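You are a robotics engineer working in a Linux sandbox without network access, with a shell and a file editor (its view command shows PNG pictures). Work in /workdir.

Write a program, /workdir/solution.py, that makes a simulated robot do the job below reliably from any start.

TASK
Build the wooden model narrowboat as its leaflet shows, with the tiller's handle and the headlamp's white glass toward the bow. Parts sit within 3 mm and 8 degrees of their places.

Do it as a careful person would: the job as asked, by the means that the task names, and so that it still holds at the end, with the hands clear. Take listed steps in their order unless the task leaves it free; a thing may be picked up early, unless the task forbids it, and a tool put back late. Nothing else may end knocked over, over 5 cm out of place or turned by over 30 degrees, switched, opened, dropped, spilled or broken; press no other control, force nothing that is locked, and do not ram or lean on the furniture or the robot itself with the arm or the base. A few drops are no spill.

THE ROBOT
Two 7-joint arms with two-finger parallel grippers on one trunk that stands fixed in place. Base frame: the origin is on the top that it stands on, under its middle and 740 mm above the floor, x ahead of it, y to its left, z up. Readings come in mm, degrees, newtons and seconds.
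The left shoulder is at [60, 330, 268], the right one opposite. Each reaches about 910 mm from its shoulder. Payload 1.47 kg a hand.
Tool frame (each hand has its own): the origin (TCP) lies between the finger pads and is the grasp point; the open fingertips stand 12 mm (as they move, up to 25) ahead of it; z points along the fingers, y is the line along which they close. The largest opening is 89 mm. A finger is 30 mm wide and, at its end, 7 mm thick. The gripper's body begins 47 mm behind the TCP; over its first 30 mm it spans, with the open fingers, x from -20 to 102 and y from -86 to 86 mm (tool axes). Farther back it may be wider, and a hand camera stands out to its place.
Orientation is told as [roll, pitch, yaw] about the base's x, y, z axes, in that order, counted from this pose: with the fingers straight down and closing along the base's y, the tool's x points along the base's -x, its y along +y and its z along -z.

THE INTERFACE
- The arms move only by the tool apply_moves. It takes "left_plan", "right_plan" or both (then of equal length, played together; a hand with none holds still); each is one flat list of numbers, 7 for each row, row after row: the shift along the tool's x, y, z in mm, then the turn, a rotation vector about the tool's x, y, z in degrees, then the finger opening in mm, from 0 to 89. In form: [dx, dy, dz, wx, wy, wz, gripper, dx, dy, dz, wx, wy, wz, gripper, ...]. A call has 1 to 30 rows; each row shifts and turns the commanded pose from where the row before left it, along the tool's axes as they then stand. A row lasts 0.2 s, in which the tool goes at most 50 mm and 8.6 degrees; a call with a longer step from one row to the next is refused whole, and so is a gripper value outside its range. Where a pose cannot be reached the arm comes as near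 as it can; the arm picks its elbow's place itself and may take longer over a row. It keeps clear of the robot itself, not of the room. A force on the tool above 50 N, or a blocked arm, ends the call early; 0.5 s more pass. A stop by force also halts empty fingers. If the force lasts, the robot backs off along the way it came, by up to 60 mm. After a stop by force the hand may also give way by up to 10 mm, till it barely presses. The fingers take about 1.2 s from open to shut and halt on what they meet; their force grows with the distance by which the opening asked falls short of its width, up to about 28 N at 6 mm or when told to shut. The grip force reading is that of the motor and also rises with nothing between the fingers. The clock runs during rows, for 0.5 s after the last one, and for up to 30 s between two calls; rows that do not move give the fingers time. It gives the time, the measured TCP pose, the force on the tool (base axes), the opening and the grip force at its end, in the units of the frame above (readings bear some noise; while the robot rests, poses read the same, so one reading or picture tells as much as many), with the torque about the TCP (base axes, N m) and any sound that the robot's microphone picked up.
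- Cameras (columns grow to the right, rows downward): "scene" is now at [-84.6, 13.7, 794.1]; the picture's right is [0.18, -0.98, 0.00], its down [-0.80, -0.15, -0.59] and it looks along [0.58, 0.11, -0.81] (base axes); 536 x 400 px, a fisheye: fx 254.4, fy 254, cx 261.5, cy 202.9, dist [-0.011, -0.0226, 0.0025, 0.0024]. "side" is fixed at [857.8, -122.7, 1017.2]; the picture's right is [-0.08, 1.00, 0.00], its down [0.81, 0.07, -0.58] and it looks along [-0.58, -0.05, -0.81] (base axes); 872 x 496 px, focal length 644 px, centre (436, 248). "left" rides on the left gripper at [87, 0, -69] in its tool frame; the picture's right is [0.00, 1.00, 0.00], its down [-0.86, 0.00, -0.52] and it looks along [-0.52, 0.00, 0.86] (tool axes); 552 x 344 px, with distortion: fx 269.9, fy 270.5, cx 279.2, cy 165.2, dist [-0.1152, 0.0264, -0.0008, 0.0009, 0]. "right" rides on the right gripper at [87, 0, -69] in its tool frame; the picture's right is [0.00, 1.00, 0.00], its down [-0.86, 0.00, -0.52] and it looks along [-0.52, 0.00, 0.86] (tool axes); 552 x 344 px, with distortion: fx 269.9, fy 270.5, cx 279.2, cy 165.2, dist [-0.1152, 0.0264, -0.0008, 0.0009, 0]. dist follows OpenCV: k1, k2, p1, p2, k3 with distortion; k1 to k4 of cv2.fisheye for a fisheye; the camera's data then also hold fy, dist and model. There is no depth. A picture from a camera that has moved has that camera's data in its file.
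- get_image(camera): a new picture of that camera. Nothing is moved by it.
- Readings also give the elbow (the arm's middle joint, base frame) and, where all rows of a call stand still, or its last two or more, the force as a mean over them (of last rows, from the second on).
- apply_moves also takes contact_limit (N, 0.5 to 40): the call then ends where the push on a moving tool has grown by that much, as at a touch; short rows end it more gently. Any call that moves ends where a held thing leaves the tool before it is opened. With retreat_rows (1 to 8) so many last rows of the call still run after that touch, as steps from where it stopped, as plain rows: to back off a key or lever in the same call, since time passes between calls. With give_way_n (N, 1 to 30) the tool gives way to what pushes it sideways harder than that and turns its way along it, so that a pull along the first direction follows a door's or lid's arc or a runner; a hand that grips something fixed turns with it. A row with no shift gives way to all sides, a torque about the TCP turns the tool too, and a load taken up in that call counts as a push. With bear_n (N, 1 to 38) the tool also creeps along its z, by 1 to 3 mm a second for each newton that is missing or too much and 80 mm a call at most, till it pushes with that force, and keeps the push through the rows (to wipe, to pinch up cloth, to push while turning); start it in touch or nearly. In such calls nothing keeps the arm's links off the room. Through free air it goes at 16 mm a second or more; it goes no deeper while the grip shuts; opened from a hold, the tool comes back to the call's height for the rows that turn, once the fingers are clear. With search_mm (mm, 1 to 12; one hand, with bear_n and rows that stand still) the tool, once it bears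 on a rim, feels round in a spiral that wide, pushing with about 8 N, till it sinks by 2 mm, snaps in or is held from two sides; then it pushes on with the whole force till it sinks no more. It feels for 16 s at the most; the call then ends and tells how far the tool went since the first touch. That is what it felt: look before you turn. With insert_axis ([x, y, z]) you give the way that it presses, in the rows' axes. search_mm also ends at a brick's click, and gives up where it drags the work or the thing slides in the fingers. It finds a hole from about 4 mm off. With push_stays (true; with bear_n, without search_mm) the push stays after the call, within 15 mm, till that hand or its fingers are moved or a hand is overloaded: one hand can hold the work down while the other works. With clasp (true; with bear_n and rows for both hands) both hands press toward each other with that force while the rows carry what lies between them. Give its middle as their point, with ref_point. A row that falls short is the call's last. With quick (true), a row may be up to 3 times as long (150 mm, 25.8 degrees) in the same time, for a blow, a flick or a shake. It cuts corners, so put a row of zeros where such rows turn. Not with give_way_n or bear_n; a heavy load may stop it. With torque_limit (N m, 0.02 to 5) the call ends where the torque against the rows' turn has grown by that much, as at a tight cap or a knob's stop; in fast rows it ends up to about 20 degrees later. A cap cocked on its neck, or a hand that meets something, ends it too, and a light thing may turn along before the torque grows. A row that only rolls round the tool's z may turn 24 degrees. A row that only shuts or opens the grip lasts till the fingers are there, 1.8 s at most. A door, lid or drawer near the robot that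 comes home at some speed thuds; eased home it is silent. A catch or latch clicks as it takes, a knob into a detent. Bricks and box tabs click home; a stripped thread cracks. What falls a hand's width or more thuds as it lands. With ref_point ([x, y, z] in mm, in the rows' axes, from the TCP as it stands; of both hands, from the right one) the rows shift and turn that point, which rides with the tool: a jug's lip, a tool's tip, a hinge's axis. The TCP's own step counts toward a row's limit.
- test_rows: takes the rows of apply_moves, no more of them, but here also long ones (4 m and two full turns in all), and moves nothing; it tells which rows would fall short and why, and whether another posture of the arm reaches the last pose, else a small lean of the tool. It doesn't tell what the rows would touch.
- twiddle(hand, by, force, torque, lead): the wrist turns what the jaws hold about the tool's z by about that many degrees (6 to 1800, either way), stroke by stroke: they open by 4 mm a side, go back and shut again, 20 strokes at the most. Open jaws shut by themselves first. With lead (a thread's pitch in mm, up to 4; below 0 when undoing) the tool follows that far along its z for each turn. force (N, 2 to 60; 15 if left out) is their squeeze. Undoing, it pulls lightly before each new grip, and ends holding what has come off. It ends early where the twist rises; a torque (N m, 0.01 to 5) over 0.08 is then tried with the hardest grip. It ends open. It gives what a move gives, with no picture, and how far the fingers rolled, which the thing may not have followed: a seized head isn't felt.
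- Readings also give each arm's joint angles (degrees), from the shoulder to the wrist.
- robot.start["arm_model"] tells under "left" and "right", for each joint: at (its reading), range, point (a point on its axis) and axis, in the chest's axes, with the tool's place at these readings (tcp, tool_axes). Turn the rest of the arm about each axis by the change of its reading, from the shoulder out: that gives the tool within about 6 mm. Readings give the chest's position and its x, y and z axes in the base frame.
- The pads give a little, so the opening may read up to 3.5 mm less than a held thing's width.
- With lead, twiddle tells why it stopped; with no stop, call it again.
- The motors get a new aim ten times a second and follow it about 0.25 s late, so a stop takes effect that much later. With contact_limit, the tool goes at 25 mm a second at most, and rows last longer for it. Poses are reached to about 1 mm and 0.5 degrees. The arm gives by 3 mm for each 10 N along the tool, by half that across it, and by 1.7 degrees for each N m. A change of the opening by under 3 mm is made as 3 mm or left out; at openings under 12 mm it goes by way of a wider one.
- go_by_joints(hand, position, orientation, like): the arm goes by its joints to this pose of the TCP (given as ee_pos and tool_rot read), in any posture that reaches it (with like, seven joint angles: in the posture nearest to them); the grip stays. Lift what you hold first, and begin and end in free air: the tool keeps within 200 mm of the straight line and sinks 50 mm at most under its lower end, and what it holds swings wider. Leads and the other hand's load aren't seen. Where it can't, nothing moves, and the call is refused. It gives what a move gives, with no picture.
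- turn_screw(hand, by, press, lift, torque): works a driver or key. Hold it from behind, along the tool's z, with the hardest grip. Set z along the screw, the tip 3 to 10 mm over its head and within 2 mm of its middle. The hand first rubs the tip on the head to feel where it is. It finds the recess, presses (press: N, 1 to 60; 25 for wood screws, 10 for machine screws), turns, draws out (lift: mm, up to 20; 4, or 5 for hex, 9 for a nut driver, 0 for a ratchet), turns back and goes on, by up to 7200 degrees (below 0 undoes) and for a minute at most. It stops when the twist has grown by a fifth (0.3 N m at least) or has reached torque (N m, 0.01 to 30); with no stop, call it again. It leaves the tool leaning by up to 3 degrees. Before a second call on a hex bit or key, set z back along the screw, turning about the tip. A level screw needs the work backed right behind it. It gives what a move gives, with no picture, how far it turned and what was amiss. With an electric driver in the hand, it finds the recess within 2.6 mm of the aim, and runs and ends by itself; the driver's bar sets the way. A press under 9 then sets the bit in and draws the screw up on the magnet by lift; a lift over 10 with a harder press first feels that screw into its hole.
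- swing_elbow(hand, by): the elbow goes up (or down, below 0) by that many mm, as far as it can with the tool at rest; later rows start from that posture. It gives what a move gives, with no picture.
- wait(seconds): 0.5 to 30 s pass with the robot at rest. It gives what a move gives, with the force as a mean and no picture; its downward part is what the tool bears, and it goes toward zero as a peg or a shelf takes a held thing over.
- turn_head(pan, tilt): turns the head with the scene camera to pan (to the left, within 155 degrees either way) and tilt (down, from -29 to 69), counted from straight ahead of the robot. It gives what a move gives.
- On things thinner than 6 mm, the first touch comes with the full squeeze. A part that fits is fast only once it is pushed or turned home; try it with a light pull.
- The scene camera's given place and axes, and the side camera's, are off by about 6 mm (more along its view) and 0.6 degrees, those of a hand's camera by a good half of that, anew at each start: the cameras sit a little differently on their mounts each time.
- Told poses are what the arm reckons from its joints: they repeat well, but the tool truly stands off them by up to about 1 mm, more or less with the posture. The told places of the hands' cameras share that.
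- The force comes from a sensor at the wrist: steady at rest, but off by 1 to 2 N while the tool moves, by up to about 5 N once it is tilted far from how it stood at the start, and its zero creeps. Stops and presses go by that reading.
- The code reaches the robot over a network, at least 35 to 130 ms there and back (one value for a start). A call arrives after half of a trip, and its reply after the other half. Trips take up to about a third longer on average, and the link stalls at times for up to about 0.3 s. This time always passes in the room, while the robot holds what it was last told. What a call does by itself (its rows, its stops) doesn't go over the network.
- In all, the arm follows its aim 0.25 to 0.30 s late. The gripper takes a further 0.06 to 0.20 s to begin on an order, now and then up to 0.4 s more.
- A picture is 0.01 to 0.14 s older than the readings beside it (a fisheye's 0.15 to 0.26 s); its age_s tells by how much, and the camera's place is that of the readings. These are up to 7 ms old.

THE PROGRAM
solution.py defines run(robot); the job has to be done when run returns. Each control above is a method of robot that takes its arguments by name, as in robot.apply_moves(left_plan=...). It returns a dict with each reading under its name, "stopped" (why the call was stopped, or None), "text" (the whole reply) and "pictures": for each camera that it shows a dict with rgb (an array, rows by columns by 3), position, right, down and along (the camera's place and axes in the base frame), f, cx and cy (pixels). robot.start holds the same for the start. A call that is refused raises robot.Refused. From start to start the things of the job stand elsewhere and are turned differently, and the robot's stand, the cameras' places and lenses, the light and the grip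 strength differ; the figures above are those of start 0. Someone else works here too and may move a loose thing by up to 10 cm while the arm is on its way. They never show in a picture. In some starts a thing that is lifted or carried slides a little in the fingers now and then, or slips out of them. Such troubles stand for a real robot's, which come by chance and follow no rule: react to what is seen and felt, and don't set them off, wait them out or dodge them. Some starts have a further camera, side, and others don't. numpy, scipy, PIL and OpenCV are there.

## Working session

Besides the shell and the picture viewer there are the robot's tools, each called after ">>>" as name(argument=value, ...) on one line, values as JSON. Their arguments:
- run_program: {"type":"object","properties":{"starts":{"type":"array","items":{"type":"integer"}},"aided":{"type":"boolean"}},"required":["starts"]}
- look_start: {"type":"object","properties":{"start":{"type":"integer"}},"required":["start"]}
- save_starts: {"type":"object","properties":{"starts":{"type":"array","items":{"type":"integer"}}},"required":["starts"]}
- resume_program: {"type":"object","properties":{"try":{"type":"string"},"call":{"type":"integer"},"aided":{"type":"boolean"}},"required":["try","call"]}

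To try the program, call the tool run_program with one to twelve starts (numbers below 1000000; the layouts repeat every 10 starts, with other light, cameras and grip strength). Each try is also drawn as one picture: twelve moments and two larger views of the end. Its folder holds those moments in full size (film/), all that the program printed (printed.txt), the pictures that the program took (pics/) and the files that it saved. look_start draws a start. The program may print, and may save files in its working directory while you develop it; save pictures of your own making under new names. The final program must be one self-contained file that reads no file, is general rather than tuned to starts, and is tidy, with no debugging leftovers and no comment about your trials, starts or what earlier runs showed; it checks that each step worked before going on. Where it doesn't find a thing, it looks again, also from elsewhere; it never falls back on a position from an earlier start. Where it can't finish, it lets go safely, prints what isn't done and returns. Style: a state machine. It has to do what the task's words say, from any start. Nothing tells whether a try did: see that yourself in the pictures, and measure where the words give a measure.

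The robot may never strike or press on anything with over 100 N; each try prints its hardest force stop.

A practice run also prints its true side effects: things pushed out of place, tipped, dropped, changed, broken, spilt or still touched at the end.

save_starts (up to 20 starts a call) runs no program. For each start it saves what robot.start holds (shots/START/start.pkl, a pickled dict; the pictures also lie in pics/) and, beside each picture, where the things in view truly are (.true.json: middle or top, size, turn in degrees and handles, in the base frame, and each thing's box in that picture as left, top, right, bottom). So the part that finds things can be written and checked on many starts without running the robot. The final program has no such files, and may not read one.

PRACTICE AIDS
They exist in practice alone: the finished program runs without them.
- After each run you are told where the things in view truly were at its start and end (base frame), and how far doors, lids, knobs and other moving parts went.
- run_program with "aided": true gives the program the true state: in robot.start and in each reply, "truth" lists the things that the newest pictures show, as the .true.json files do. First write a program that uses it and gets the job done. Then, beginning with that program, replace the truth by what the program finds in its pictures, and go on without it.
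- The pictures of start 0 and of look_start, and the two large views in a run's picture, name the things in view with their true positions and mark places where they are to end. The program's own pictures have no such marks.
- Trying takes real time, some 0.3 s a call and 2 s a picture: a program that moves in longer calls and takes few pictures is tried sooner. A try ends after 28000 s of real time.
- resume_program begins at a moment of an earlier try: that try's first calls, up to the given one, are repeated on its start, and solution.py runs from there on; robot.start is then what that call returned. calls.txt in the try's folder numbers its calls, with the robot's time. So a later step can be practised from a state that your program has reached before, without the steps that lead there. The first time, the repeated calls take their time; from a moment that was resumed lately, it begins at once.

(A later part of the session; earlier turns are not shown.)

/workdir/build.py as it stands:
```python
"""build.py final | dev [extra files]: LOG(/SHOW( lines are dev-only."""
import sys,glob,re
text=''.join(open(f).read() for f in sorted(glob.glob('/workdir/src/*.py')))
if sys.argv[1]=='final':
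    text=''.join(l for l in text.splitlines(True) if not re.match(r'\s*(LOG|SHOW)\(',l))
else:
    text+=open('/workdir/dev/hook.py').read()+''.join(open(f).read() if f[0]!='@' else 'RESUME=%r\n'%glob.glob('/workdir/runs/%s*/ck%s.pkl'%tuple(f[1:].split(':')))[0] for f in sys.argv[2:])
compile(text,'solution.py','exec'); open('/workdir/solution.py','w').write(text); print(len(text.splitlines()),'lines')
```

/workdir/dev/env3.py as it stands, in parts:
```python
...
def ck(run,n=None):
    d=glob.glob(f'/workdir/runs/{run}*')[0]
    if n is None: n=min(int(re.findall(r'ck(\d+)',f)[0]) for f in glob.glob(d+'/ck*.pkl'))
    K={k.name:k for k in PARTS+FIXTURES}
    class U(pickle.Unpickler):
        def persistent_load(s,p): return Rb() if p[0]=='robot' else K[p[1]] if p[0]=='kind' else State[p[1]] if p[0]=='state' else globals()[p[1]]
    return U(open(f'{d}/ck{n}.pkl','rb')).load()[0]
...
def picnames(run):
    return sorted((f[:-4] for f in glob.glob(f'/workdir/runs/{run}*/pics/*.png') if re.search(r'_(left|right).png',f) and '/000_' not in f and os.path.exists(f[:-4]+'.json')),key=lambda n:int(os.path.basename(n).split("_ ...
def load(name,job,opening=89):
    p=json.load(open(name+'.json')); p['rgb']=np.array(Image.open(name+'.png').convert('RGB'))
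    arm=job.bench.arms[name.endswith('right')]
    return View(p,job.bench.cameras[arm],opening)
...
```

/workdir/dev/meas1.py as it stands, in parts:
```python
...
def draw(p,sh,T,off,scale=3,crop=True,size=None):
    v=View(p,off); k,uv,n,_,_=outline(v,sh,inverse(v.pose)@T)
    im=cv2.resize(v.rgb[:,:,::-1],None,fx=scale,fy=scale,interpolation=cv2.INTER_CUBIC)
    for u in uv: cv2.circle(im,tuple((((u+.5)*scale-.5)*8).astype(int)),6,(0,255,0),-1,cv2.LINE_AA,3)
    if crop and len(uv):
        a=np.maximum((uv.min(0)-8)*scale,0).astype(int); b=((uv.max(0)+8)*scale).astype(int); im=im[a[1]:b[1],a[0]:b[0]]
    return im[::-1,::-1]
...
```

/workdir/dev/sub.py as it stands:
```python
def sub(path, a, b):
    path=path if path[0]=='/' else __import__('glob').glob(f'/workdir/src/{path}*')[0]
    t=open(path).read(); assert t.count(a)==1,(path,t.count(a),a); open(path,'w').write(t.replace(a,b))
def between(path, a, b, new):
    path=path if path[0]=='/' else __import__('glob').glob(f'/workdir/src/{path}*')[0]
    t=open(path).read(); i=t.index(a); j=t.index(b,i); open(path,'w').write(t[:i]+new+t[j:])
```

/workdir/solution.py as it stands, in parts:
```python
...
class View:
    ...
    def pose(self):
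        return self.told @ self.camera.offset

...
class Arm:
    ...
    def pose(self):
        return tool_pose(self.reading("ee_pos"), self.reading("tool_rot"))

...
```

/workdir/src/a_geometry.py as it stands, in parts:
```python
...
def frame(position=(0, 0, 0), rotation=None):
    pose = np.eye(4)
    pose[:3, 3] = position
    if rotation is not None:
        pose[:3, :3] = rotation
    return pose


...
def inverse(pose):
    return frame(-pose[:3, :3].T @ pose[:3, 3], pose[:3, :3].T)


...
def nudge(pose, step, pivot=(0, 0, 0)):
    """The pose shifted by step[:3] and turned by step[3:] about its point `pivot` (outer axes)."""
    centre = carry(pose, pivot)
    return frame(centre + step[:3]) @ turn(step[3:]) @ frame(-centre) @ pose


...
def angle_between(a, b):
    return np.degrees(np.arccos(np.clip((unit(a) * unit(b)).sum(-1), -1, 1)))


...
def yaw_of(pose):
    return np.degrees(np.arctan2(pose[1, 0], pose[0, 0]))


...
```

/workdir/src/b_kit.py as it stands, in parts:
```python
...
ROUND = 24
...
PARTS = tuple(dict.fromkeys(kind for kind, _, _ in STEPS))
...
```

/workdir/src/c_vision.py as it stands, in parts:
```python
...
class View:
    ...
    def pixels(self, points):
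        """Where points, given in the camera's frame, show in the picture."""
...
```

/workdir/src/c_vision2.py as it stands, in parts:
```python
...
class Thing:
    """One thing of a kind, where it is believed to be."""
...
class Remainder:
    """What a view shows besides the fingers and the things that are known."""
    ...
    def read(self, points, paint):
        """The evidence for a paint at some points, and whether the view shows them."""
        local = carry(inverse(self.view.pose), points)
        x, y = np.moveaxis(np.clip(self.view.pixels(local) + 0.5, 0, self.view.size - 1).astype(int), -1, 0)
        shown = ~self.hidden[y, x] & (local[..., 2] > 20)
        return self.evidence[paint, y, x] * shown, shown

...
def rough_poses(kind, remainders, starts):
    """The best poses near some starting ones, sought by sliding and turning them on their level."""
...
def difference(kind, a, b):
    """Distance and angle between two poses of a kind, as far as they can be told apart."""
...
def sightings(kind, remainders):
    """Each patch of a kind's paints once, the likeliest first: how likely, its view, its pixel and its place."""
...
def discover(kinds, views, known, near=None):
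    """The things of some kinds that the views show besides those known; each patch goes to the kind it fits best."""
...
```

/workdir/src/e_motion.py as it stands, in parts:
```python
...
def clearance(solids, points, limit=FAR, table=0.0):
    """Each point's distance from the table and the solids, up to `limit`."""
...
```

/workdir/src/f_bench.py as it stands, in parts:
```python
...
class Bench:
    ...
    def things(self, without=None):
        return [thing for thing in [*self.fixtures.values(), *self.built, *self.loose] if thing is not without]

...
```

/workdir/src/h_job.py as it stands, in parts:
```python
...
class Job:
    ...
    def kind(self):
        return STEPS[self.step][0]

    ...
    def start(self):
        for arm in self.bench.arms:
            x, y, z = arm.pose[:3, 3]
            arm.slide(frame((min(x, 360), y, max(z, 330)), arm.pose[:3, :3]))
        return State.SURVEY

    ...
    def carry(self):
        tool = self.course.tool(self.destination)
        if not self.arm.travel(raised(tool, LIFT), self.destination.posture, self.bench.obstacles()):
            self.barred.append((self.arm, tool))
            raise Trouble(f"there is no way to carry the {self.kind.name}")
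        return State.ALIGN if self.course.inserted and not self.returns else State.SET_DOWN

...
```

View /workdir/runs/020_start52/film.png

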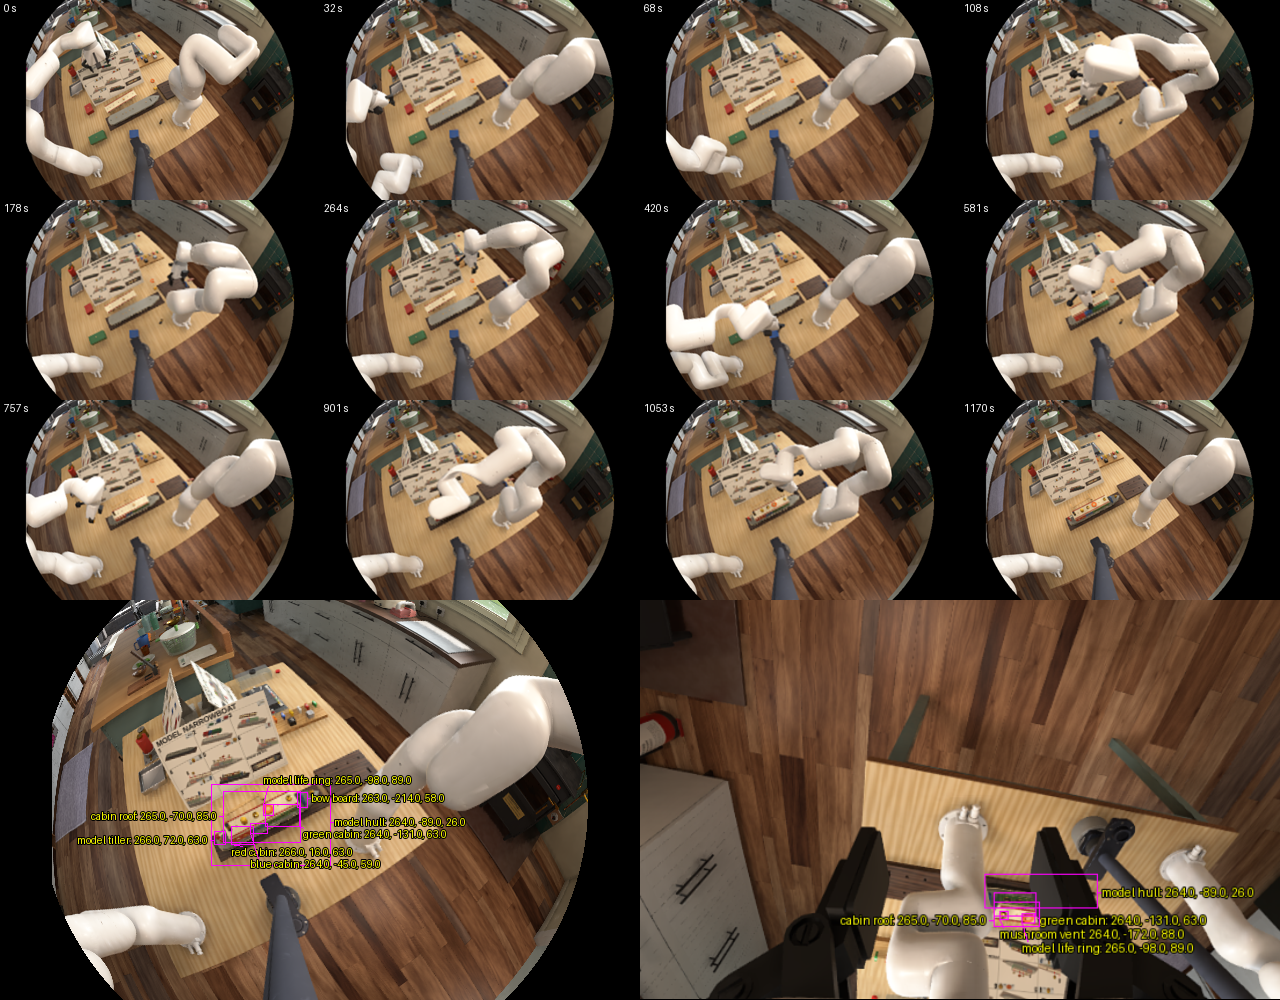

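```bash
cd /workdir; python build.py final >/dev/null; cp solution.py /workdir/dev/final_v1.py; cat > dev/lg2.sh <<'E'
#!/bin/bash
# short log: plans, troubles, searches, inserts
grep -E "plan |TROUBLE|stock|inspect|searched|pushed|descended|no route|REFUSED|touched|examine .* 3 |slid|== (FINISH|REVIEW)|Traceback|Error" /workdir/runs/$1*/log.txt | grep -v -E "${2:-NOTHING}" | sed 's/^ *//; s/; the commanded pose.*//; s/\(\.[0-9]\)[0-9]\b/\1/g' | cut -c1-${W:-135}
E
chmod +x dev/lg2.sh; dev/lg2.sh 020_start51
```

```text
125 c98 inspect [325.3 -56.3 12.0] 3 (water can@[321.8 -57.0 11.1]t91m0.7)
142 c110 inspect [371.7 -213.3 12.0] 3 (vent@[372.4 -216.2 12.3]t2m0.9)
169 c120 inspect [206.6 -387.5 28.5] 3 (bow board@[207.3 -379.6 31.7]t0m0.9)
186 c130 inspect [326.7 -413.9 12.0] 3 (life ring@[330.1 -411.2 8.6]t19m0.5)
228 c151 inspect [55.2 -232.3 12.0] 3 (vent@[58.0 -227.6 11.3]t0m0.8)
242 c162 inspect [378.8 -277.8 12.0] 3 (tiller@[366.8 -280.2 6.4]t89m0.7)
261 c176 inspect [102.8 -43.7 12.0] 3 (headlamp@[109.1 -39.4 19.0]t1m0.7)
276 c190 inspect [94.5 -158.6 12.0] 3 (chimney@[97.4 -149.5 8.1]t89m0.5)
276 c190 stock 15 missing ()
277 c190 plan red cabin@[406.2 453.8 21.3]t0m0.8 left 21.6 seat 56 15.0 14.9
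289 c203 TROUBLE a move of the left hand ended early: stopped in row 5 (left hand): the held thing left the tool
304 c212 stock (red cabin@[406.0 457.4 20.8]t164m0.5) missing ()
328 c212 plan red cabin@[406.0 457.4 20.8]t164m0.5 left 216.4 detour 70 30.0 44.3
362 c225 stock (red cabin@[407.0 454.8 20.7]t0m0.8) missing ()
364 c225 plan red cabin@[407.0 454.8 20.7]t0m0.8 left 23.6 seat 56 15.0 14.9
394 c251 descended [-0.0 0.1 -0.5] [0.5 0.2 1.0]
399 c255 plan blue cabin@[281.2 542.8 17.2]t0m0.8 left 19.7 seat 56 0.0 0.0
430 c279 descended [0.7 -0.0 -0.3] [0.0 -0.1 0.7]
436 c283 plan green cabin@[227.4 376.0 21.4]t1m0.9 left 35.1 seat 56 15.0 14.9
470 c312 descended [0.2 0.6 -0.6] [-0.1 -0.3 1.5]
474 c316 TROUBLE there is no way to take the roof
485 c323 stock (roof@[320.9 109.4 19.8]t0m0.8) missing ()
486 c323 plan roof@[320.9 109.4 19.8]t0m0.8 left 23.9 seat 58 0.0 0.1
522 c349 descended [0.2 -0.1 -0.2] [0.0 0.4 1.8]
528 c353 plan chimney@[97.4 -149.5 8.1]t89m0.5 left 60.3 seat 13.6 0.0 90.1
560 c379 descended [0.1 0.0 -0.8] [0.5 -0.1 0.8]
569 c383 plan water can@[321.8 -57.0 11.1]t91m0.7 left 111.3 detour 20.6 0.0 0.0
601 c407 plan water can@[449.7 -164.7 11.9]t94m0.0 left 81.1 seat 20.6 15.0 76.5
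627 c431 descended [0.3 -0.1 0.8] [-0.1 0.3 0.2]
629 c432 pushed [0.3 -0.1 0.5] [0.1 0.2 0.5]
635 c436 plan life ring@[330.1 -411.2 8.6]t19m0.5 right 110.8 seat 33 30.0 4.9
654 c453 TROUBLE a move of the right hand ended early: stopped in row 5 (right hand): the held thing left the tool
686 c473 inspect [326.8 -414.1 12.0] 3 (life ring@[329.6 -407.6 5.1]t0m0.6)
687 c473 stock (life ring@[329.6 -407.6 5.1]t0m0.6) missing ()
690 c473 plan life ring@[329.6 -407.6 5.1]t0m0.6 right 58.0 seat 33 0.0 0.0
717 c495 descended [-0.6 0.2 -0.6] [0.8 -1.5 7.7]
725 c500 plan vent@[372.4 -216.2 12.3]t2m0.9 right 36.8 seat 20 0.0 0.1
749 c522 descended [-0.5 -0.0 -0.5] [-0.1 0.1 0.6]
767 c526 plan vent@[58.0 -227.6 11.3]t0m0.8 left 88.9 seat 20 15.0 14.9
803 c557 descended [-0.9 0.1 -1.5] [-1.2 2.2 6.1]
818 c562 plan tiller@[366.8 -280.2 6.4]t89m0.7 right 121.6 detour 12 0.0 0.0
850 c591 plan tiller@[420.2 -316.4 6.6]t89m0.0 right 79.3 seat 12 60.0 30.0
876 c616 descended [-1.4 -0.5 0.3] [0.1 0.4 6.7]
883 c621 plan headlamp@[109.1 -39.4 19.0]t1m0.7 right 24.3 seat 15.8 0.0 0.2
905 c645 descended [-0.2 -0.1 6.5] [-0.2 -0.1 0.1]
908 c646 pushed [-0.5 0.4 -0.4] [0.0 0.0 0.6]
919 c650 plan bow board@[207.3 -379.6 31.7]t0m0.9 right 83.7 seat 8 30.0 30.0
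945 c674 descended [-1.4 -0.3 0.9] [0.1 2.5 0.2]
948 c675 pushed [-1.5 0.5 -0.0] [1.0 3.6 -0.9]
951 c680 == REVIEW bow board t=1202
963 c692 examine water can 3 0.6 (1.8 2.0)
974 c702 examine vent 3 0.8 (1.1 2.4)
974 c702 examine bow board 3 0.7 (0.3 0.4)
974 c702 == FINISH bow board t=1242
```

```bash
cd /workdir && dev/lg2.sh 020_start52 descended; echo; dev/lg2.sh 020_start43 descended; grep -h "true-held" runs/020*/log.txt | awk '{gsub(/[\[\]]/,""); d=sqrt($4^2+$5^2+$6^2); if(d>2) print}' | cut -c1-130 | head -20
```

```text
121 c98 inspect [345.2 -296.3 12.0] 3 (water can@[345.8 -297.4 11.0]t90m0.6)
153 c109 inspect [174.0 -399.1 12.0] 3 (vent@[174.2 -399.5 11.7]t1m0.9)
182 c120 inspect [158.6 -467.9 12.0] 3 (vent@[159.1 -468.2 11.8]t6m0.8)
202 c131 inspect [254.3 -501.7 28.1] 3 (bow board@[255.1 -504.3 31.9]t1m0.7)
218 c144 inspect [418.5 -319.5 12.0] 3 (life ring@[420.7 -319.5 5.3]t5m0.6)
238 c157 inspect [278.3 -568.7 12.0] 3 (tiller@[265.1 -588.0 6.9]t90m0.8)
257 c167 inspect [115.6 -565.8 12.0] 3 (headlamp@[124.1 -568.7 19.1]t0m0.8)
283 c188 inspect [108.4 -201.6 12.0] 3 (chimney@[104.3 -197.3 7.2]t88m0.8)
284 c188 stock 15 missing ()
284 c188 plan red cabin@[446.3 209.6 20.7]t0m0.9 left 32.9 seat 56 15.0 15.0
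317 c220 plan blue cabin@[118.7 -11.2 17.3]t0m0.9 left 18.1 seat 56 0.0 0.0
353 c249 plan green cabin@[211.9 222.7 20.6]t0m0.8 right 23.8 seat 56 0.0 0.1
378 c271 stock (green cabin@[301.3 269.6 20.9]t0m0.9) missing ()
379 c271 plan green cabin@[301.3 269.6 20.9]t0m0.9 right 13.0 seat 56 0.0 0.1
416 c301 TROUBLE there is no way to take the roof
428 c307 stock (roof@[377.4 -31.8 20.2]t0m0.8) missing ()
429 c307 plan roof@[377.4 -31.8 20.2]t0m0.8 right 23.8 seat 58 0.0 0.0
473 c336 plan chimney@[104.3 -197.3 7.2]t88m0.8 left 135.5 detour 13.6 15.0 15.0
515 c368 plan chimney@[345.1 254.4 7.9]t87m0.0 left 54.7 seat 13.6 0.0 90.0
547 c395 plan water can@[345.8 -297.4 11.0]t90m0.6 left 113.7 detour 20.6 0.0 0.0
579 c420 plan water can@[344.1 255.5 10.9]t89m0.0 left 77.8 seat 20.6 15.0 76.6
611 c447 plan life ring@[420.7 -319.5 5.3]t5m0.6 right 62.1 seat 33 0.0 0.1
665 c484 plan vent@[174.2 -399.5 11.7]t1m0.9 right 65.3 seat 20 30.0 30.0
707 c512 plan vent@[159.1 -468.2 11.8]t6m0.8 right 56.4 seat 20 30.0 30.0
739 c539 plan tiller@[265.1 -588.0 6.9]t90m0.8 right 128.3 seat 12 30.0 59.9
773 c569 plan tiller@[267.2 93.0 63.6]t1m0.0 right 11.7 seat 12 0.0 0.8
802 c593 pushed [-0.7 -0.1 0.9] [0.0 -0.1 0.4]
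807 c597 plan headlamp@[124.1 -568.7 19.1]t0m0.8 right 35.7 seat 15.8 30.0 29.8
842 c629 plan bow board@[255.1 -504.3 31.9]t1m0.7 right 44.8 seat 51.4 15.0 14.7
873 c654 pushed [-1.3 0.0 0.3] [-0.2 3.1 0.5]
879 c659 == REVIEW bow board t=1119
892 c670 examine chimney 3 0.6 (1.8 1.1)
892 c670 examine water can 3 0.6 (1.4 1.3)
892 c670 examine tiller 3 0.6 (1.4 0.6)
905 c680 examine life ring 3 0.8 (0.8 1.3)
906 c680 examine vent 3 0.8 (0.8 1.6)
906 c680 examine headlamp 3 0.7 (0.2 2.3)
906 c680 examine bow board 3 0.6 (0.6 0.5)
906 c680 == FINISH bow board t=1158

141 c114 inspect [77.9 -126.2 12.0] 3 (headlamp@[84.3 -131.8 18.2]t0m0.8)
159 c117   REFUSED go_by_joints it found no way there; nothing moved left [74.0 54.6 -0.0 57.6 13.2 81.8 -139.4] [51.1 31.1 -11.1 95.3 
160 c119   REFUSED go_by_joints it found no way there; nothing moved left [74.0 54.6 -0.0 57.6 13.2 81.8 -139.4] [63.2 42.9 -6.4 76.4 2
170 c128 inspect [176.8 -289.2 12.0] 3 (life ring@[182.5 -283.4 4.0]t2m0.7)
184 c137 inspect [252.7 -399.7 28.6] 3 ()
198 c150 inspect [419.0 -261.1 12.0] 3 (vent@[421.5 -264.3 11.0]t0m0.9)
217 c164 inspect [458.9 -223.2 12.0] 3 (water can@[459.3 -220.6 9.8]t91m0.6)
231 c177 inspect [354.1 -178.9 12.0] 3 (tiller@[348.2 -186.6 5.5]t90m0.7)
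247 c191 inspect [388.6 -148.8 12.0] 3 (vent@[388.4 -146.2 11.2]t1m0.9)
272 c214 inspect [128.9 91.2 12.0] 3 (chimney@[125.2 90.9 8.6]t89m0.7)
272 c214 stock 14 missing (bow board)
323 c264 inspect [253.7 -398.5 28.6] 3 ()
324 c264 stock (red cabin@[103.8 173.6 22.0]t0m0.8) missing (bow board)
326 c264 plan red cabin@[103.8 173.6 22.0]t0m0.8 right 31.0 seat 56 0.0 0.0
377 c306 plan blue cabin@[393.2 355.2 17.3]t1m0.9 left 22.0 seat 56 0.0 0.0
402 c326 stock (blue cabin@[402.8 444.9 16.9]t1m0.9) missing (bow board)
403 c326 plan blue cabin@[402.8 444.9 16.9]t1m0.9 left 12.8 seat 56 0.0 0.0
434 c350 pushed [-0.3 -0.1 5.9] [-0.9 1.1 -0.1]
443 c351 searched [0.4 -2.7 -0.3] [-2.6 1.1 1.7]
448 c356 plan green cabin@[518.4 343.4 21.5]t1m0.7 left 12.7 seat 56 0.0 0.1
486 c391 plan roof@[356.4 16.2 20.8]t0m0.8 left 23.5 seat 58 0.0 0.1
527 c422 plan chimney@[125.2 90.9 8.6]t89m0.7 left 69.8 seat 13.6 0.0 90.0
566 c450 plan water can@[459.3 -220.6 9.8]t91m0.6 right 77.4 seat 20.6 15.0 76.6
614 c485 plan life ring@[182.5 -283.4 4.0]t2m0.7 left 71.5 seat 33 0.0 0.0
652 c519 plan vent@[421.5 -264.3 11.0]t0m0.9 left 37.5 seat 20 0.0 0.1
682 c545 plan vent@[388.4 -146.2 11.2]t1m0.9 left 37.0 seat 20 0.0 0.1
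704 c567 pushed [0.6 0.4 4.3] [-1.0 0.3 0.1]
717 c568 searched [-1.8 -3.7 -1.4] [-0.7 -0.5 0.7]
724 c572 plan tiller@[348.2 -186.6 5.5]t90m0.7 right 127.9 seat 12 15.0 74.8
762 c607 pushed [-0.3 -1.1 0.1] [-4.3 -3.5 11.1]
768 c612 plan tiller@[239.7 199.0 63.6]t1m0.0 right 19.6 seat 12 0.0 0.0
802 c641 pushed [-0.1 0.1 6.5] [0.0 -0.8 0.3]
807 c642 searched [1.1 -0.0 0.0] [-0.5 -0.7 0.9]
812 c646 plan headlamp@[84.3 -131.8 18.2]t0m0.8 left 30.4 seat 15.8 0.0 0.1
901 c733 inspect [255.1 -418.1 28.4] 3 (bow board@[254.4 -403.2 32.8]t1m0.7)
902 c733 stock (bow board@[254.4 -403.2 32.8]t1m0.7) missing ()
904 c733 plan bow board@[254.4 -403.2 32.8]t1m0.7 left 48.7 seat 51.4 15.0 15.3
939 c766 pushed [-0.2 0.2 0.5] [-0.3 0.0 0.5]
942 c770 == REVIEW bow board t=1276
953 c780 examine chimney 3 0.6 (1.8 1.1)
954 c780 examine water can 3 0.6 (1.4 1.7)
954 c780 examine tiller 3 0.7 (1.2 0.9)
963 c789 examine life ring 3 0.8 (0.7 1.3)
964 c789 examine vent 3 0.9 (0.7 1.7)
964 c789 examine headlamp 3 0.8 (2.0 1.3)
964 c789 examine bow board 3 0.8 (1.7 1.1)
964 c789 == FINISH bow board t=1307
  363 c295   true-held 0.22 0.08 -2.08 tool 0.09 0.22 2.08 tilt 0 0.18 yaw 91.00 -89.36
  595 c475   true-held -0.99 0.59 -1.85 tool -1.54 -0.28 1.52 tilt 0 2.09 yaw -36.00 -44.80
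  599 c479   true-held -0.62 1.95 -1.38 tool -0.90 0.93 2.09 tilt 1 0.33 yaw -36.00 -44.86
  639 c509   true-held -0.55 -0.96 -1.67 tool -0.55 0.96 1.67 tilt 0 0.97 yaw 179.00 0.50
  550 c372   true-held -0.65 -1.79 -1.10 tool -1.11 -0.80 1.72 tilt 1 2.38 yaw 53.00 45.29
  554 c376   true-held -0.88 -1.69 -0.90 tool -0.84 -0.55 1.85 tilt 2 0.13 yaw 53.00 45.40
  590 c401   true-held -1.83 -1.20 -1.41 tool -1.87 1.14 1.41 tilt 92 93.55 yaw 101.00 -179.71
  623 c429   true-held -1.30 0.99 -1.70 tool -1.26 -0.62 1.90 tilt 2 0.09 yaw -52.00 -59.61
  898 c639   true-held -0.40 2.24 -0.42 tool 2.23 -0.40 0.44 tilt 1 0.52 yaw -90.00 -90.10
  789 c586   true-held -1.02 0.74 -2.56 tool 0.73 -0.99 2.57 tilt 1 2.15 yaw -91.00 -90.57
```

```bash
cd /workdir && sed -n '1,16p' runs/020_start43/calls.txt | cut -c1-140; ls runs/020_start43/pics | head -12; grep -c . runs/020_start43/calls.txt
```

```text
1 1.0 s apply_moves
2 2.2 s apply_moves
3 4.1 s go_by_joints
4 6.0 s go_by_joints
5 7.7 s go_by_joints
6 9.4 s go_by_joints
7 11.5 s go_by_joints
8 12.8 s go_by_joints
9 13.9 s wait
10 14.0 s get_image
11 15.4 s go_by_joints
12 19.1 s go_by_joints
13 22.7 s go_by_joints
14 23.7 s go_by_joints
15 24.8 s wait
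16 24.8 s get_image
000_left.json
000_left.png
000_right.json
000_right.png
000_scene.json
000_scene.png
000_side.json
000_side.png
012_left.json
012_left.png
020_left.json
020_left.png
792
```

```bash
cd /workdir && cat >> dev/env3.py <<'E'
def before(run,c,n):
    d=glob.glob(f'/workdir/runs/{run}*')[0]; c-=sum(1 for l in open(d+'/log.txt') if 'REFUSED' in l and int(l.split()[1][1:])<=c)
    k=sum(1 for l in open(d+'/calls.txt') if 'get_image' in l and int(l.split()[0])<=c)
    return picnames(run)[max(k-n,0):k]
def ckat(run,c):
    d=glob.glob(f'/workdir/runs/{run}*')[0]; ns=sorted(int(re.findall(r'ck(\d+)',f)[0]) for f in glob.glob(d+'/ck*.pkl'))
    return ck(run,max([n for n in ns if n<=c] or ns[:1]))
def show(V,things,pad=45,scale=4):
    ims=[]
    for v in V:
        im=draw(v,[(t.kind.shape,t.pose) for t in things],scale,False)[::-1,::-1]; c=v.pixels(carry(inverse(v.pose),things[0].centre)); a=np.clip(c-pad,0,v.size-2*pad).astype(int)*scale
        ims.append(im[a[1]:a[1]+2*pad*scale,a[0]:a[0]+2*pad*scale][::-1,::-1])
    return np.hstack(ims)
E
cat > dev/rp.py <<'E'
"""rp.py RUN:CALL:KIND:X,Y ... replays an inspection"""
exec(open('/workdir/dev/env3.py').read())
rows=[]; _sh=sharpen
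def sharpen(kind,pose,views,screens):
    t=_sh(kind,pose,views,screens); print(f'   {kind.name} from z{carry(pose,kind.shape.centre)[2]:.0f} t{angle_between(pose[:3,2],Z):.0f} -> {t.centre.round(1)} t{angle_between(t.pose[:3,2],Z):.0f} y{yaw_of(t.pose):.0f} m{t.merit:.2f}'); return t
for arg in sys.argv[1:]:
    run,c,name,xy=arg.split(':'); J=ckat(run,int(c)); B=J.bench; kind=next(k for k in PARTS if name in k.name); spot=np.array([*map(float,xy.split(',')),12])
    V=[load(n,J) for n in before(run,int(c),int(os.environ.get('N',3)))]; known=[t for t in B.things() if t.kind is not kind or np.linalg.norm(t.centre-spot)>60]
    print(arg,[(round(f,2),s.round()) for f,_,_,s in sightings(kind,[Remainder(v,known) for v in V])])
    found=discover([kind],V,known,spot); rows.append(show(V[-3:],found or [Thing(kind,frame(spot))]))
cv2.imwrite('v/a.png',np.vstack(rows))
E
python dev/rp.py 020_start43:137:bow:253,-400 020_start43:264:bow:253,-400 020_start51:130:ring:327,-414 020_start52:144:ring:418,-319
```

```text
020_start43:137:bow:253,-400 [(np.float64(0.89), array([ 256., -409.,   29.]))]
   bow board from z32 t0 -> [ 255.6 -402.3   30.9] t1 y90 m0.80
020_start43:264:bow:253,-400 [(np.float64(0.89), array([ 255., -410.,   29.]))]
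   bow board from z32 t0 -> [ 255.6 -402.4   31.2] t0 y90 m0.81
020_start51:130:ring:327,-414 [(np.float64(0.69), array([ 333., -413.,   12.]))]
   life ring from z11 t25 -> [ 330.6 -410.4    8.6] t19 y-121 m0.49
   life ring from z11 t25 -> [ 330.1 -411.2    8.6] t19 y23 m0.52
   life ring from z11 t25 -> [ 330.3 -411.1    7.5] t17 y142 m0.48
   life ring from z16 t50 -> [ 329.9 -410.6   12.4] t54 y-150 m0.27
   life ring from z16 t50 -> [ 330.3 -410.2   13. ] t54 y-33 m0.28
   life ring from z16 t50 -> [ 328.9 -413.3   10. ] t58 y75 m0.33
020_start52:144:ring:418,-319 [(np.float64(0.66), array([ 424., -322.,   12.]))]
   life ring from z11 t25 -> [ 420.1 -318.9    9.3] t20 y-112 m0.49
   life ring from z11 t25 -> [ 420.2 -319.3    8.5] t18 y-15 m0.43
   life ring from z16 t50 -> [ 420.1 -317.9   13.1] t52 y-48 m0.29
   life ring from z11 t25 -> [ 420.7 -319.5    5.3] t5 y98 m0.69
   life ring from z16 t50 -> [ 420.4 -319.    12.8] t55 y-155 m0.25
   life ring from z17 t90 -> [ 423.2 -320.8   13. ] t87 y-33 m0.24
   life ring from z16 t50 -> [ 419.9 -321.8    9.7] t54 y69 m0.32
```

View /workdir/v/a.png

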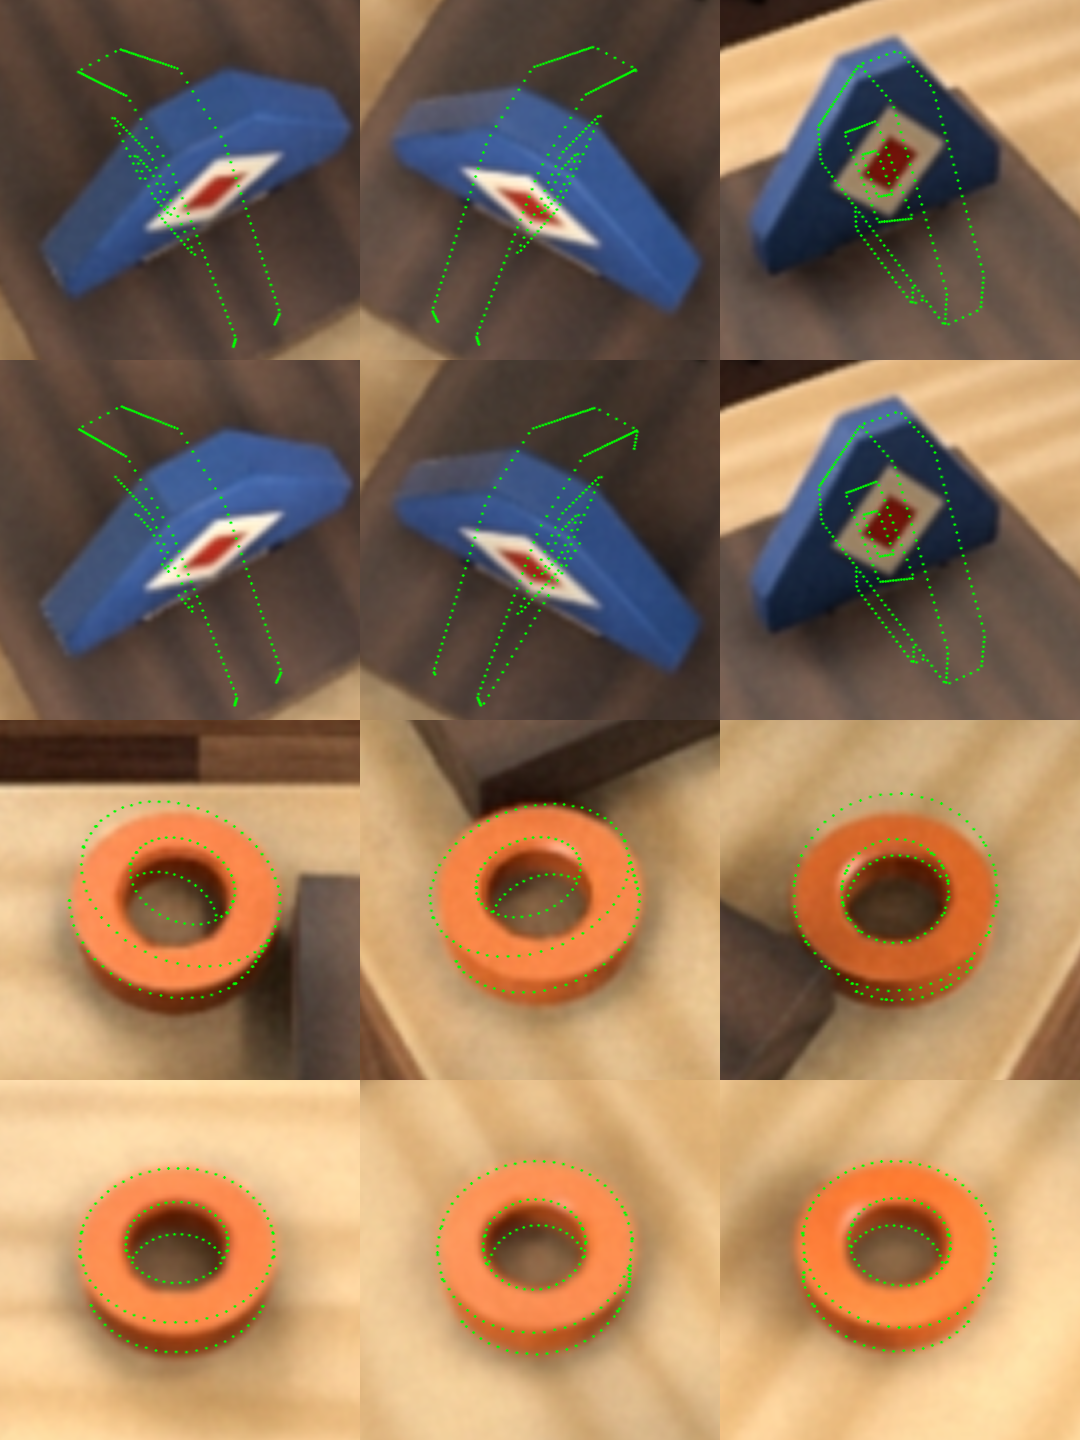

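```bash
cd /workdir && python - <<'E'
exec(open('/workdir/dev/sub.py').read())
between('c_vision2','    def overlaps(','def rested','''    def share_inside(self, other):
        """How much of its surface, pegs aside, lies well within another thing."""
        skin = self.kind.shape.skin[self.kind.shape.skin[:, 2] > 0]
        return (other.kind.shape.clearance(carry(inverse(other.pose) @ self.pose, skin)) < -1).mean()

    def overlaps(self, other):
        return (max(self.share_inside(other), other.share_inside(self)) > 0.15
                or np.linalg.norm(self.centre - other.centre) < 9)


''')
between('c_vision2','def rough_poses(','def difference','''def rough_poses(kind, remainders, starts):
    """The best poses near some starting ones, sought by sliding and turning them on their level."""
    shape, random = kind.shape, np.random.default_rng(0)
    headings = np.arange(0, 360 / (2 if kind.folds == 2 else 1), 30)
    turned = [(k, nudge(start, np.r_[0, 0, 0, Z * heading], shape.centre)) for k, start in enumerate(starts)
              for heading in (headings[:1] if kind.folds == ROUND and abs(start[2, 2]) > 0.99 else headings)]
    origins, poses = map(np.array, zip(*turned))
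    rotations, centres = poses[:, :3, :3], poses[:, :3, :3] @ shape.centre + poses[:, :3, 3]
    brood, step = 16 if kind.small else 32, len(shape.skin) // 110 + 1
    for size in (1, 0.7, 0.5, 0.35, 0.22, 0.14, 0.08):
        steps = random.normal(0, size, (len(centres), brood, 3)) * [shape.radius / 3, shape.radius / 3, 14]
        steps *= random.uniform(0.3, 1.3, steps.shape) * (np.arange(brood) > 0)[:, None]
        spins = Rotation.from_rotvec(steps.reshape(-1, 3) * Z, degrees=True).as_matrix().reshape(-1, brood, 3, 3)
        tried, middles = spins @ rotations[:, None], centres[:, None] + steps * [1, 1, 0]
        places = (middles - tried @ shape.centre).reshape(-1, 3)
        scores = sum(part.score(shape, tried.reshape(-1, 3, 3), places, step if size > 0.3 else 1)
                     for part in remainders).reshape(-1, brood)
        rows = np.argsort(-scores.max(1))
        leaders = np.sort(np.unique(origins[rows], return_index=True)[1])
        rows = np.r_[rows[leaders], np.delete(rows, leaders)][:max(16, int(0.75 * len(rows)))]
        best = rows, scores[rows].argmax(1)
        origins, rotations, centres, scores = origins[rows], tried[best], middles[best], scores[best]
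    kept = []
    for origin, rotation, centre, score in zip(origins, rotations, centres, scores):
        pose = frame(centre - rotation @ shape.centre, rotation)
        if score > max(0, 0.65 * scores[0]) and all(
                origin != k or difference(kind, pose, other)[1] > 24 for k, other in kept):
            kept.append((origin, pose))
    return [pose for _, pose in kept[:len(starts) + (4 if kind.small else 1)]]


''')
E
time python dev/rp.py 020_start43:137:bow:253,-400 020_start51:130:ring:327,-414 020_start52:144:ring:418,-319 020_start51:190:chim:95,-158; N=2 python dev/rp.py 020_start51:212:red:406,454;  N=18 python dev/rp.py 020_start51:88:roof:321,109 020_start52:88:roof:376,-31
```

```text
020_start43:137:bow:253,-400 [(np.float64(0.89), array([ 256., -409.,   29.]))]
   bow board from z32 t0 -> [ 255.6 -402.3   30.9] t1 y90 m0.80
   bow board from z32 t0 -> [ 255.6 -402.3   30.9] t1 y90 m0.80
020_start51:130:ring:327,-414 [(np.float64(0.69), array([ 333., -413.,   12.]))]
   life ring from z5 t0 -> [ 330.1 -410.5    5.2] t1 y-130 m0.73
   life ring from z11 t25 -> [ 330.1 -410.9    8.5] t19 y30 m0.51
   life ring from z17 t90 -> [ 325.3 -413.3   13.6] t84 y27 m0.33
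   life ring from z16 t50 -> [ 327.7 -412.2   10.5] t53 y-30 m0.30
   life ring from z11 t25 -> [ 330.4 -410.3    5.7] t6 y-141 m0.68
   life ring from z11 t25 -> [ 330.3 -410.9    5.6] t6 y131 m0.64
   life ring from z16 t50 -> [ 330.5 -410.4   14.1] t50 y-160 m0.33
   life ring from z17 t90 -> [ 332.9 -412.7   13.9] t87 y-30 m0.28
020_start52:144:ring:418,-319 [(np.float64(0.66), array([ 424., -322.,   12.]))]
   life ring from z5 t0 -> [ 420.6 -319.1    5. ] t1 y129 m0.79
   life ring from z11 t25 -> [ 420.2 -318.7    9. ] t20 y-115 m0.47
   life ring from z16 t50 -> [ 419.6 -317.    13.7] t59 y-47 m0.27
   life ring from z11 t25 -> [ 420.4 -319.6    8.7] t19 y-2 m0.47
   life ring from z11 t25 -> [ 420.8 -319.9    6.5] t22 y98 m0.49
   life ring from z16 t50 -> [ 420.4 -319.    12.6] t56 y-156 m0.23
020_start51:190:chim:95,-158 [(np.float64(0.68), array([  95., -150.,   12.])), (np.float64(0.24), array([ 253., -473.,   12.])), (np.float64(0.16), array([ 219., -194.,   12.])), (np.float64(0.14), array([ 172., -222.,   12.]))]
   chimney from z7 t90 -> [  97.4 -149.5    8.1] t89 y26 m0.58
020_start51:212:red:406,454 [(np.float64(0.48), array([414., 459.,  12.]))]
   red cabin from z21 t0 -> [406.6 454.7  20.7] t0 y113 m0.48
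020_start51:88:roof:321,109 [(np.float64(0.97), array([ 400., -176.,   12.])), (np.float64(0.91), array([322., 108.,  12.])), (np.float64(0.73), array([494., 316.,  12.])), (np.float64(0.5), array([ 418., -376.,   12.])), (np.float64(0.17), array([281., -45.,  12.])), (np.float64(0.15), array([ 147., -328.,   12.])), (np.float64(0.13), array([664., 297.,  12.]))]
   roof from z20 t0 -> [321.4 108.8  20.7] t0 y87 m0.77
   roof from z10 t168 -> [323.3 109.4  10.5] t167 y85 m0.38
   roof from z9 t0 -> [323.1 118.9   9.9] t1 y87 m0.36
   roof from z20 t0 -> [321.7 109.8  21. ] t0 y-93 m0.73
   roof from z9 t0 -> [323.  112.1   9.1] t0 y-93 m0.36
   roof from z21 t0 -> [321.7 109.8  21. ] t0 y-93 m0.73
020_start52:88:roof:376,-31 [(np.float64(0.93), array([ 425., -457.,   12.])), (np.float64(0.93), array([380., -32.,  12.])), (np.float64(0.65), array([557., 142.,  12.])), (np.float64(0.37), array([ 392., -197.,   12.])), (np.float64(0.22), array([ 606., -248.,   12.]))]
   roof from z20 t0 -> [377.5 -30.6  19.7] t0 y-86 m0.61
   roof from z10 t168 -> [382.4 -31.    9.3] t167 y94 m0.44
   roof from z9 t0 -> [383.9 -32.1   9.1] t1 y-85 m0.42
   roof from z20 t0 -> [377.2 -30.5  20.5] t1 y94 m0.50
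   roof from z9 t0 -> [385.  -29.4   8.6] t1 y93 m0.35
   roof from z20 t0 -> [377.5 -30.9  19.7] t0 y94 m0.50
real	0m7.071s
user	0m6.592s
sys	0m0.516s
```

```bash
cd /workdir && ls && ls src dev && wc -l src/* && cat build.py
```

```text
build.py
dev
pics
runs
sheet.py
shots
solution.py
src
start0
v
dev:
cal.pkl
cal0.py
col1.py
col2.py
d1.py
env.py
env2.py
env3.py
final_v1.py
find1.py
find2.py
find3.py
fing1.py
fing2.py
hook.py
k1.py
k2.py
k3.py
k4.py
k5.py
k6.py
kin0.py
leaf1.py
lg.sh
lg2.sh
lib0.py
lying.pkl
m1.py
m2.py
meas1.py
meas2.py
o1.py
offL0.npy
offL0b.npy
offR4.npy
ov.py
p1.py
p2.py
p3.py
pfit.py
pp.sh
prof.py
q1.py
q2.py
q3.py
q4.py
q5.py
q6.py
q7.py
q8.py
q9.py
r1.py
rp.py
s1.py
sub.py
t1.py
t2.py
t3.py
t4.py
t5.py
t6.py
t7.py
t8.py
vis0.py

src:
a_geometry.py
b_kit.py
c_vision.py
c_vision2.py
d_body.py
e_motion.py
f_bench.py
g_grasp.py
h_job.py
   217 src/a_geometry.py
   204 src/b_kit.py
   219 src/c_vision.py
   277 src/c_vision2.py
   152 src/d_body.py
   299 src/e_motion.py
   270 src/f_bench.py
   312 src/g_grasp.py
   423 src/h_job.py
  2373 total
"""build.py final | dev [extra files]: LOG(/SHOW( lines are dev-only."""
import sys,glob,re
text=''.join(open(f).read() for f in sorted(glob.glob('/workdir/src/*.py')))
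if sys.argv[1]=='final':
    text=''.join(l for l in text.splitlines(True) if not re.match(r'\s*(LOG|SHOW)\(',l))
else:
    text+=open('/workdir/dev/hook.py').read()+''.join(open(f).read() if f[0]!='@' else 'RESUME=%r\n'%glob.glob('/workdir/runs/%s*/ck%s.pkl'%tuple(f[1:].split(':')))[0] for f in sys.argv[2:])
compile(text,'solution.py','exec'); open('/workdir/solution.py','w').write(text); print(len(text.splitlines()),'lines')
```

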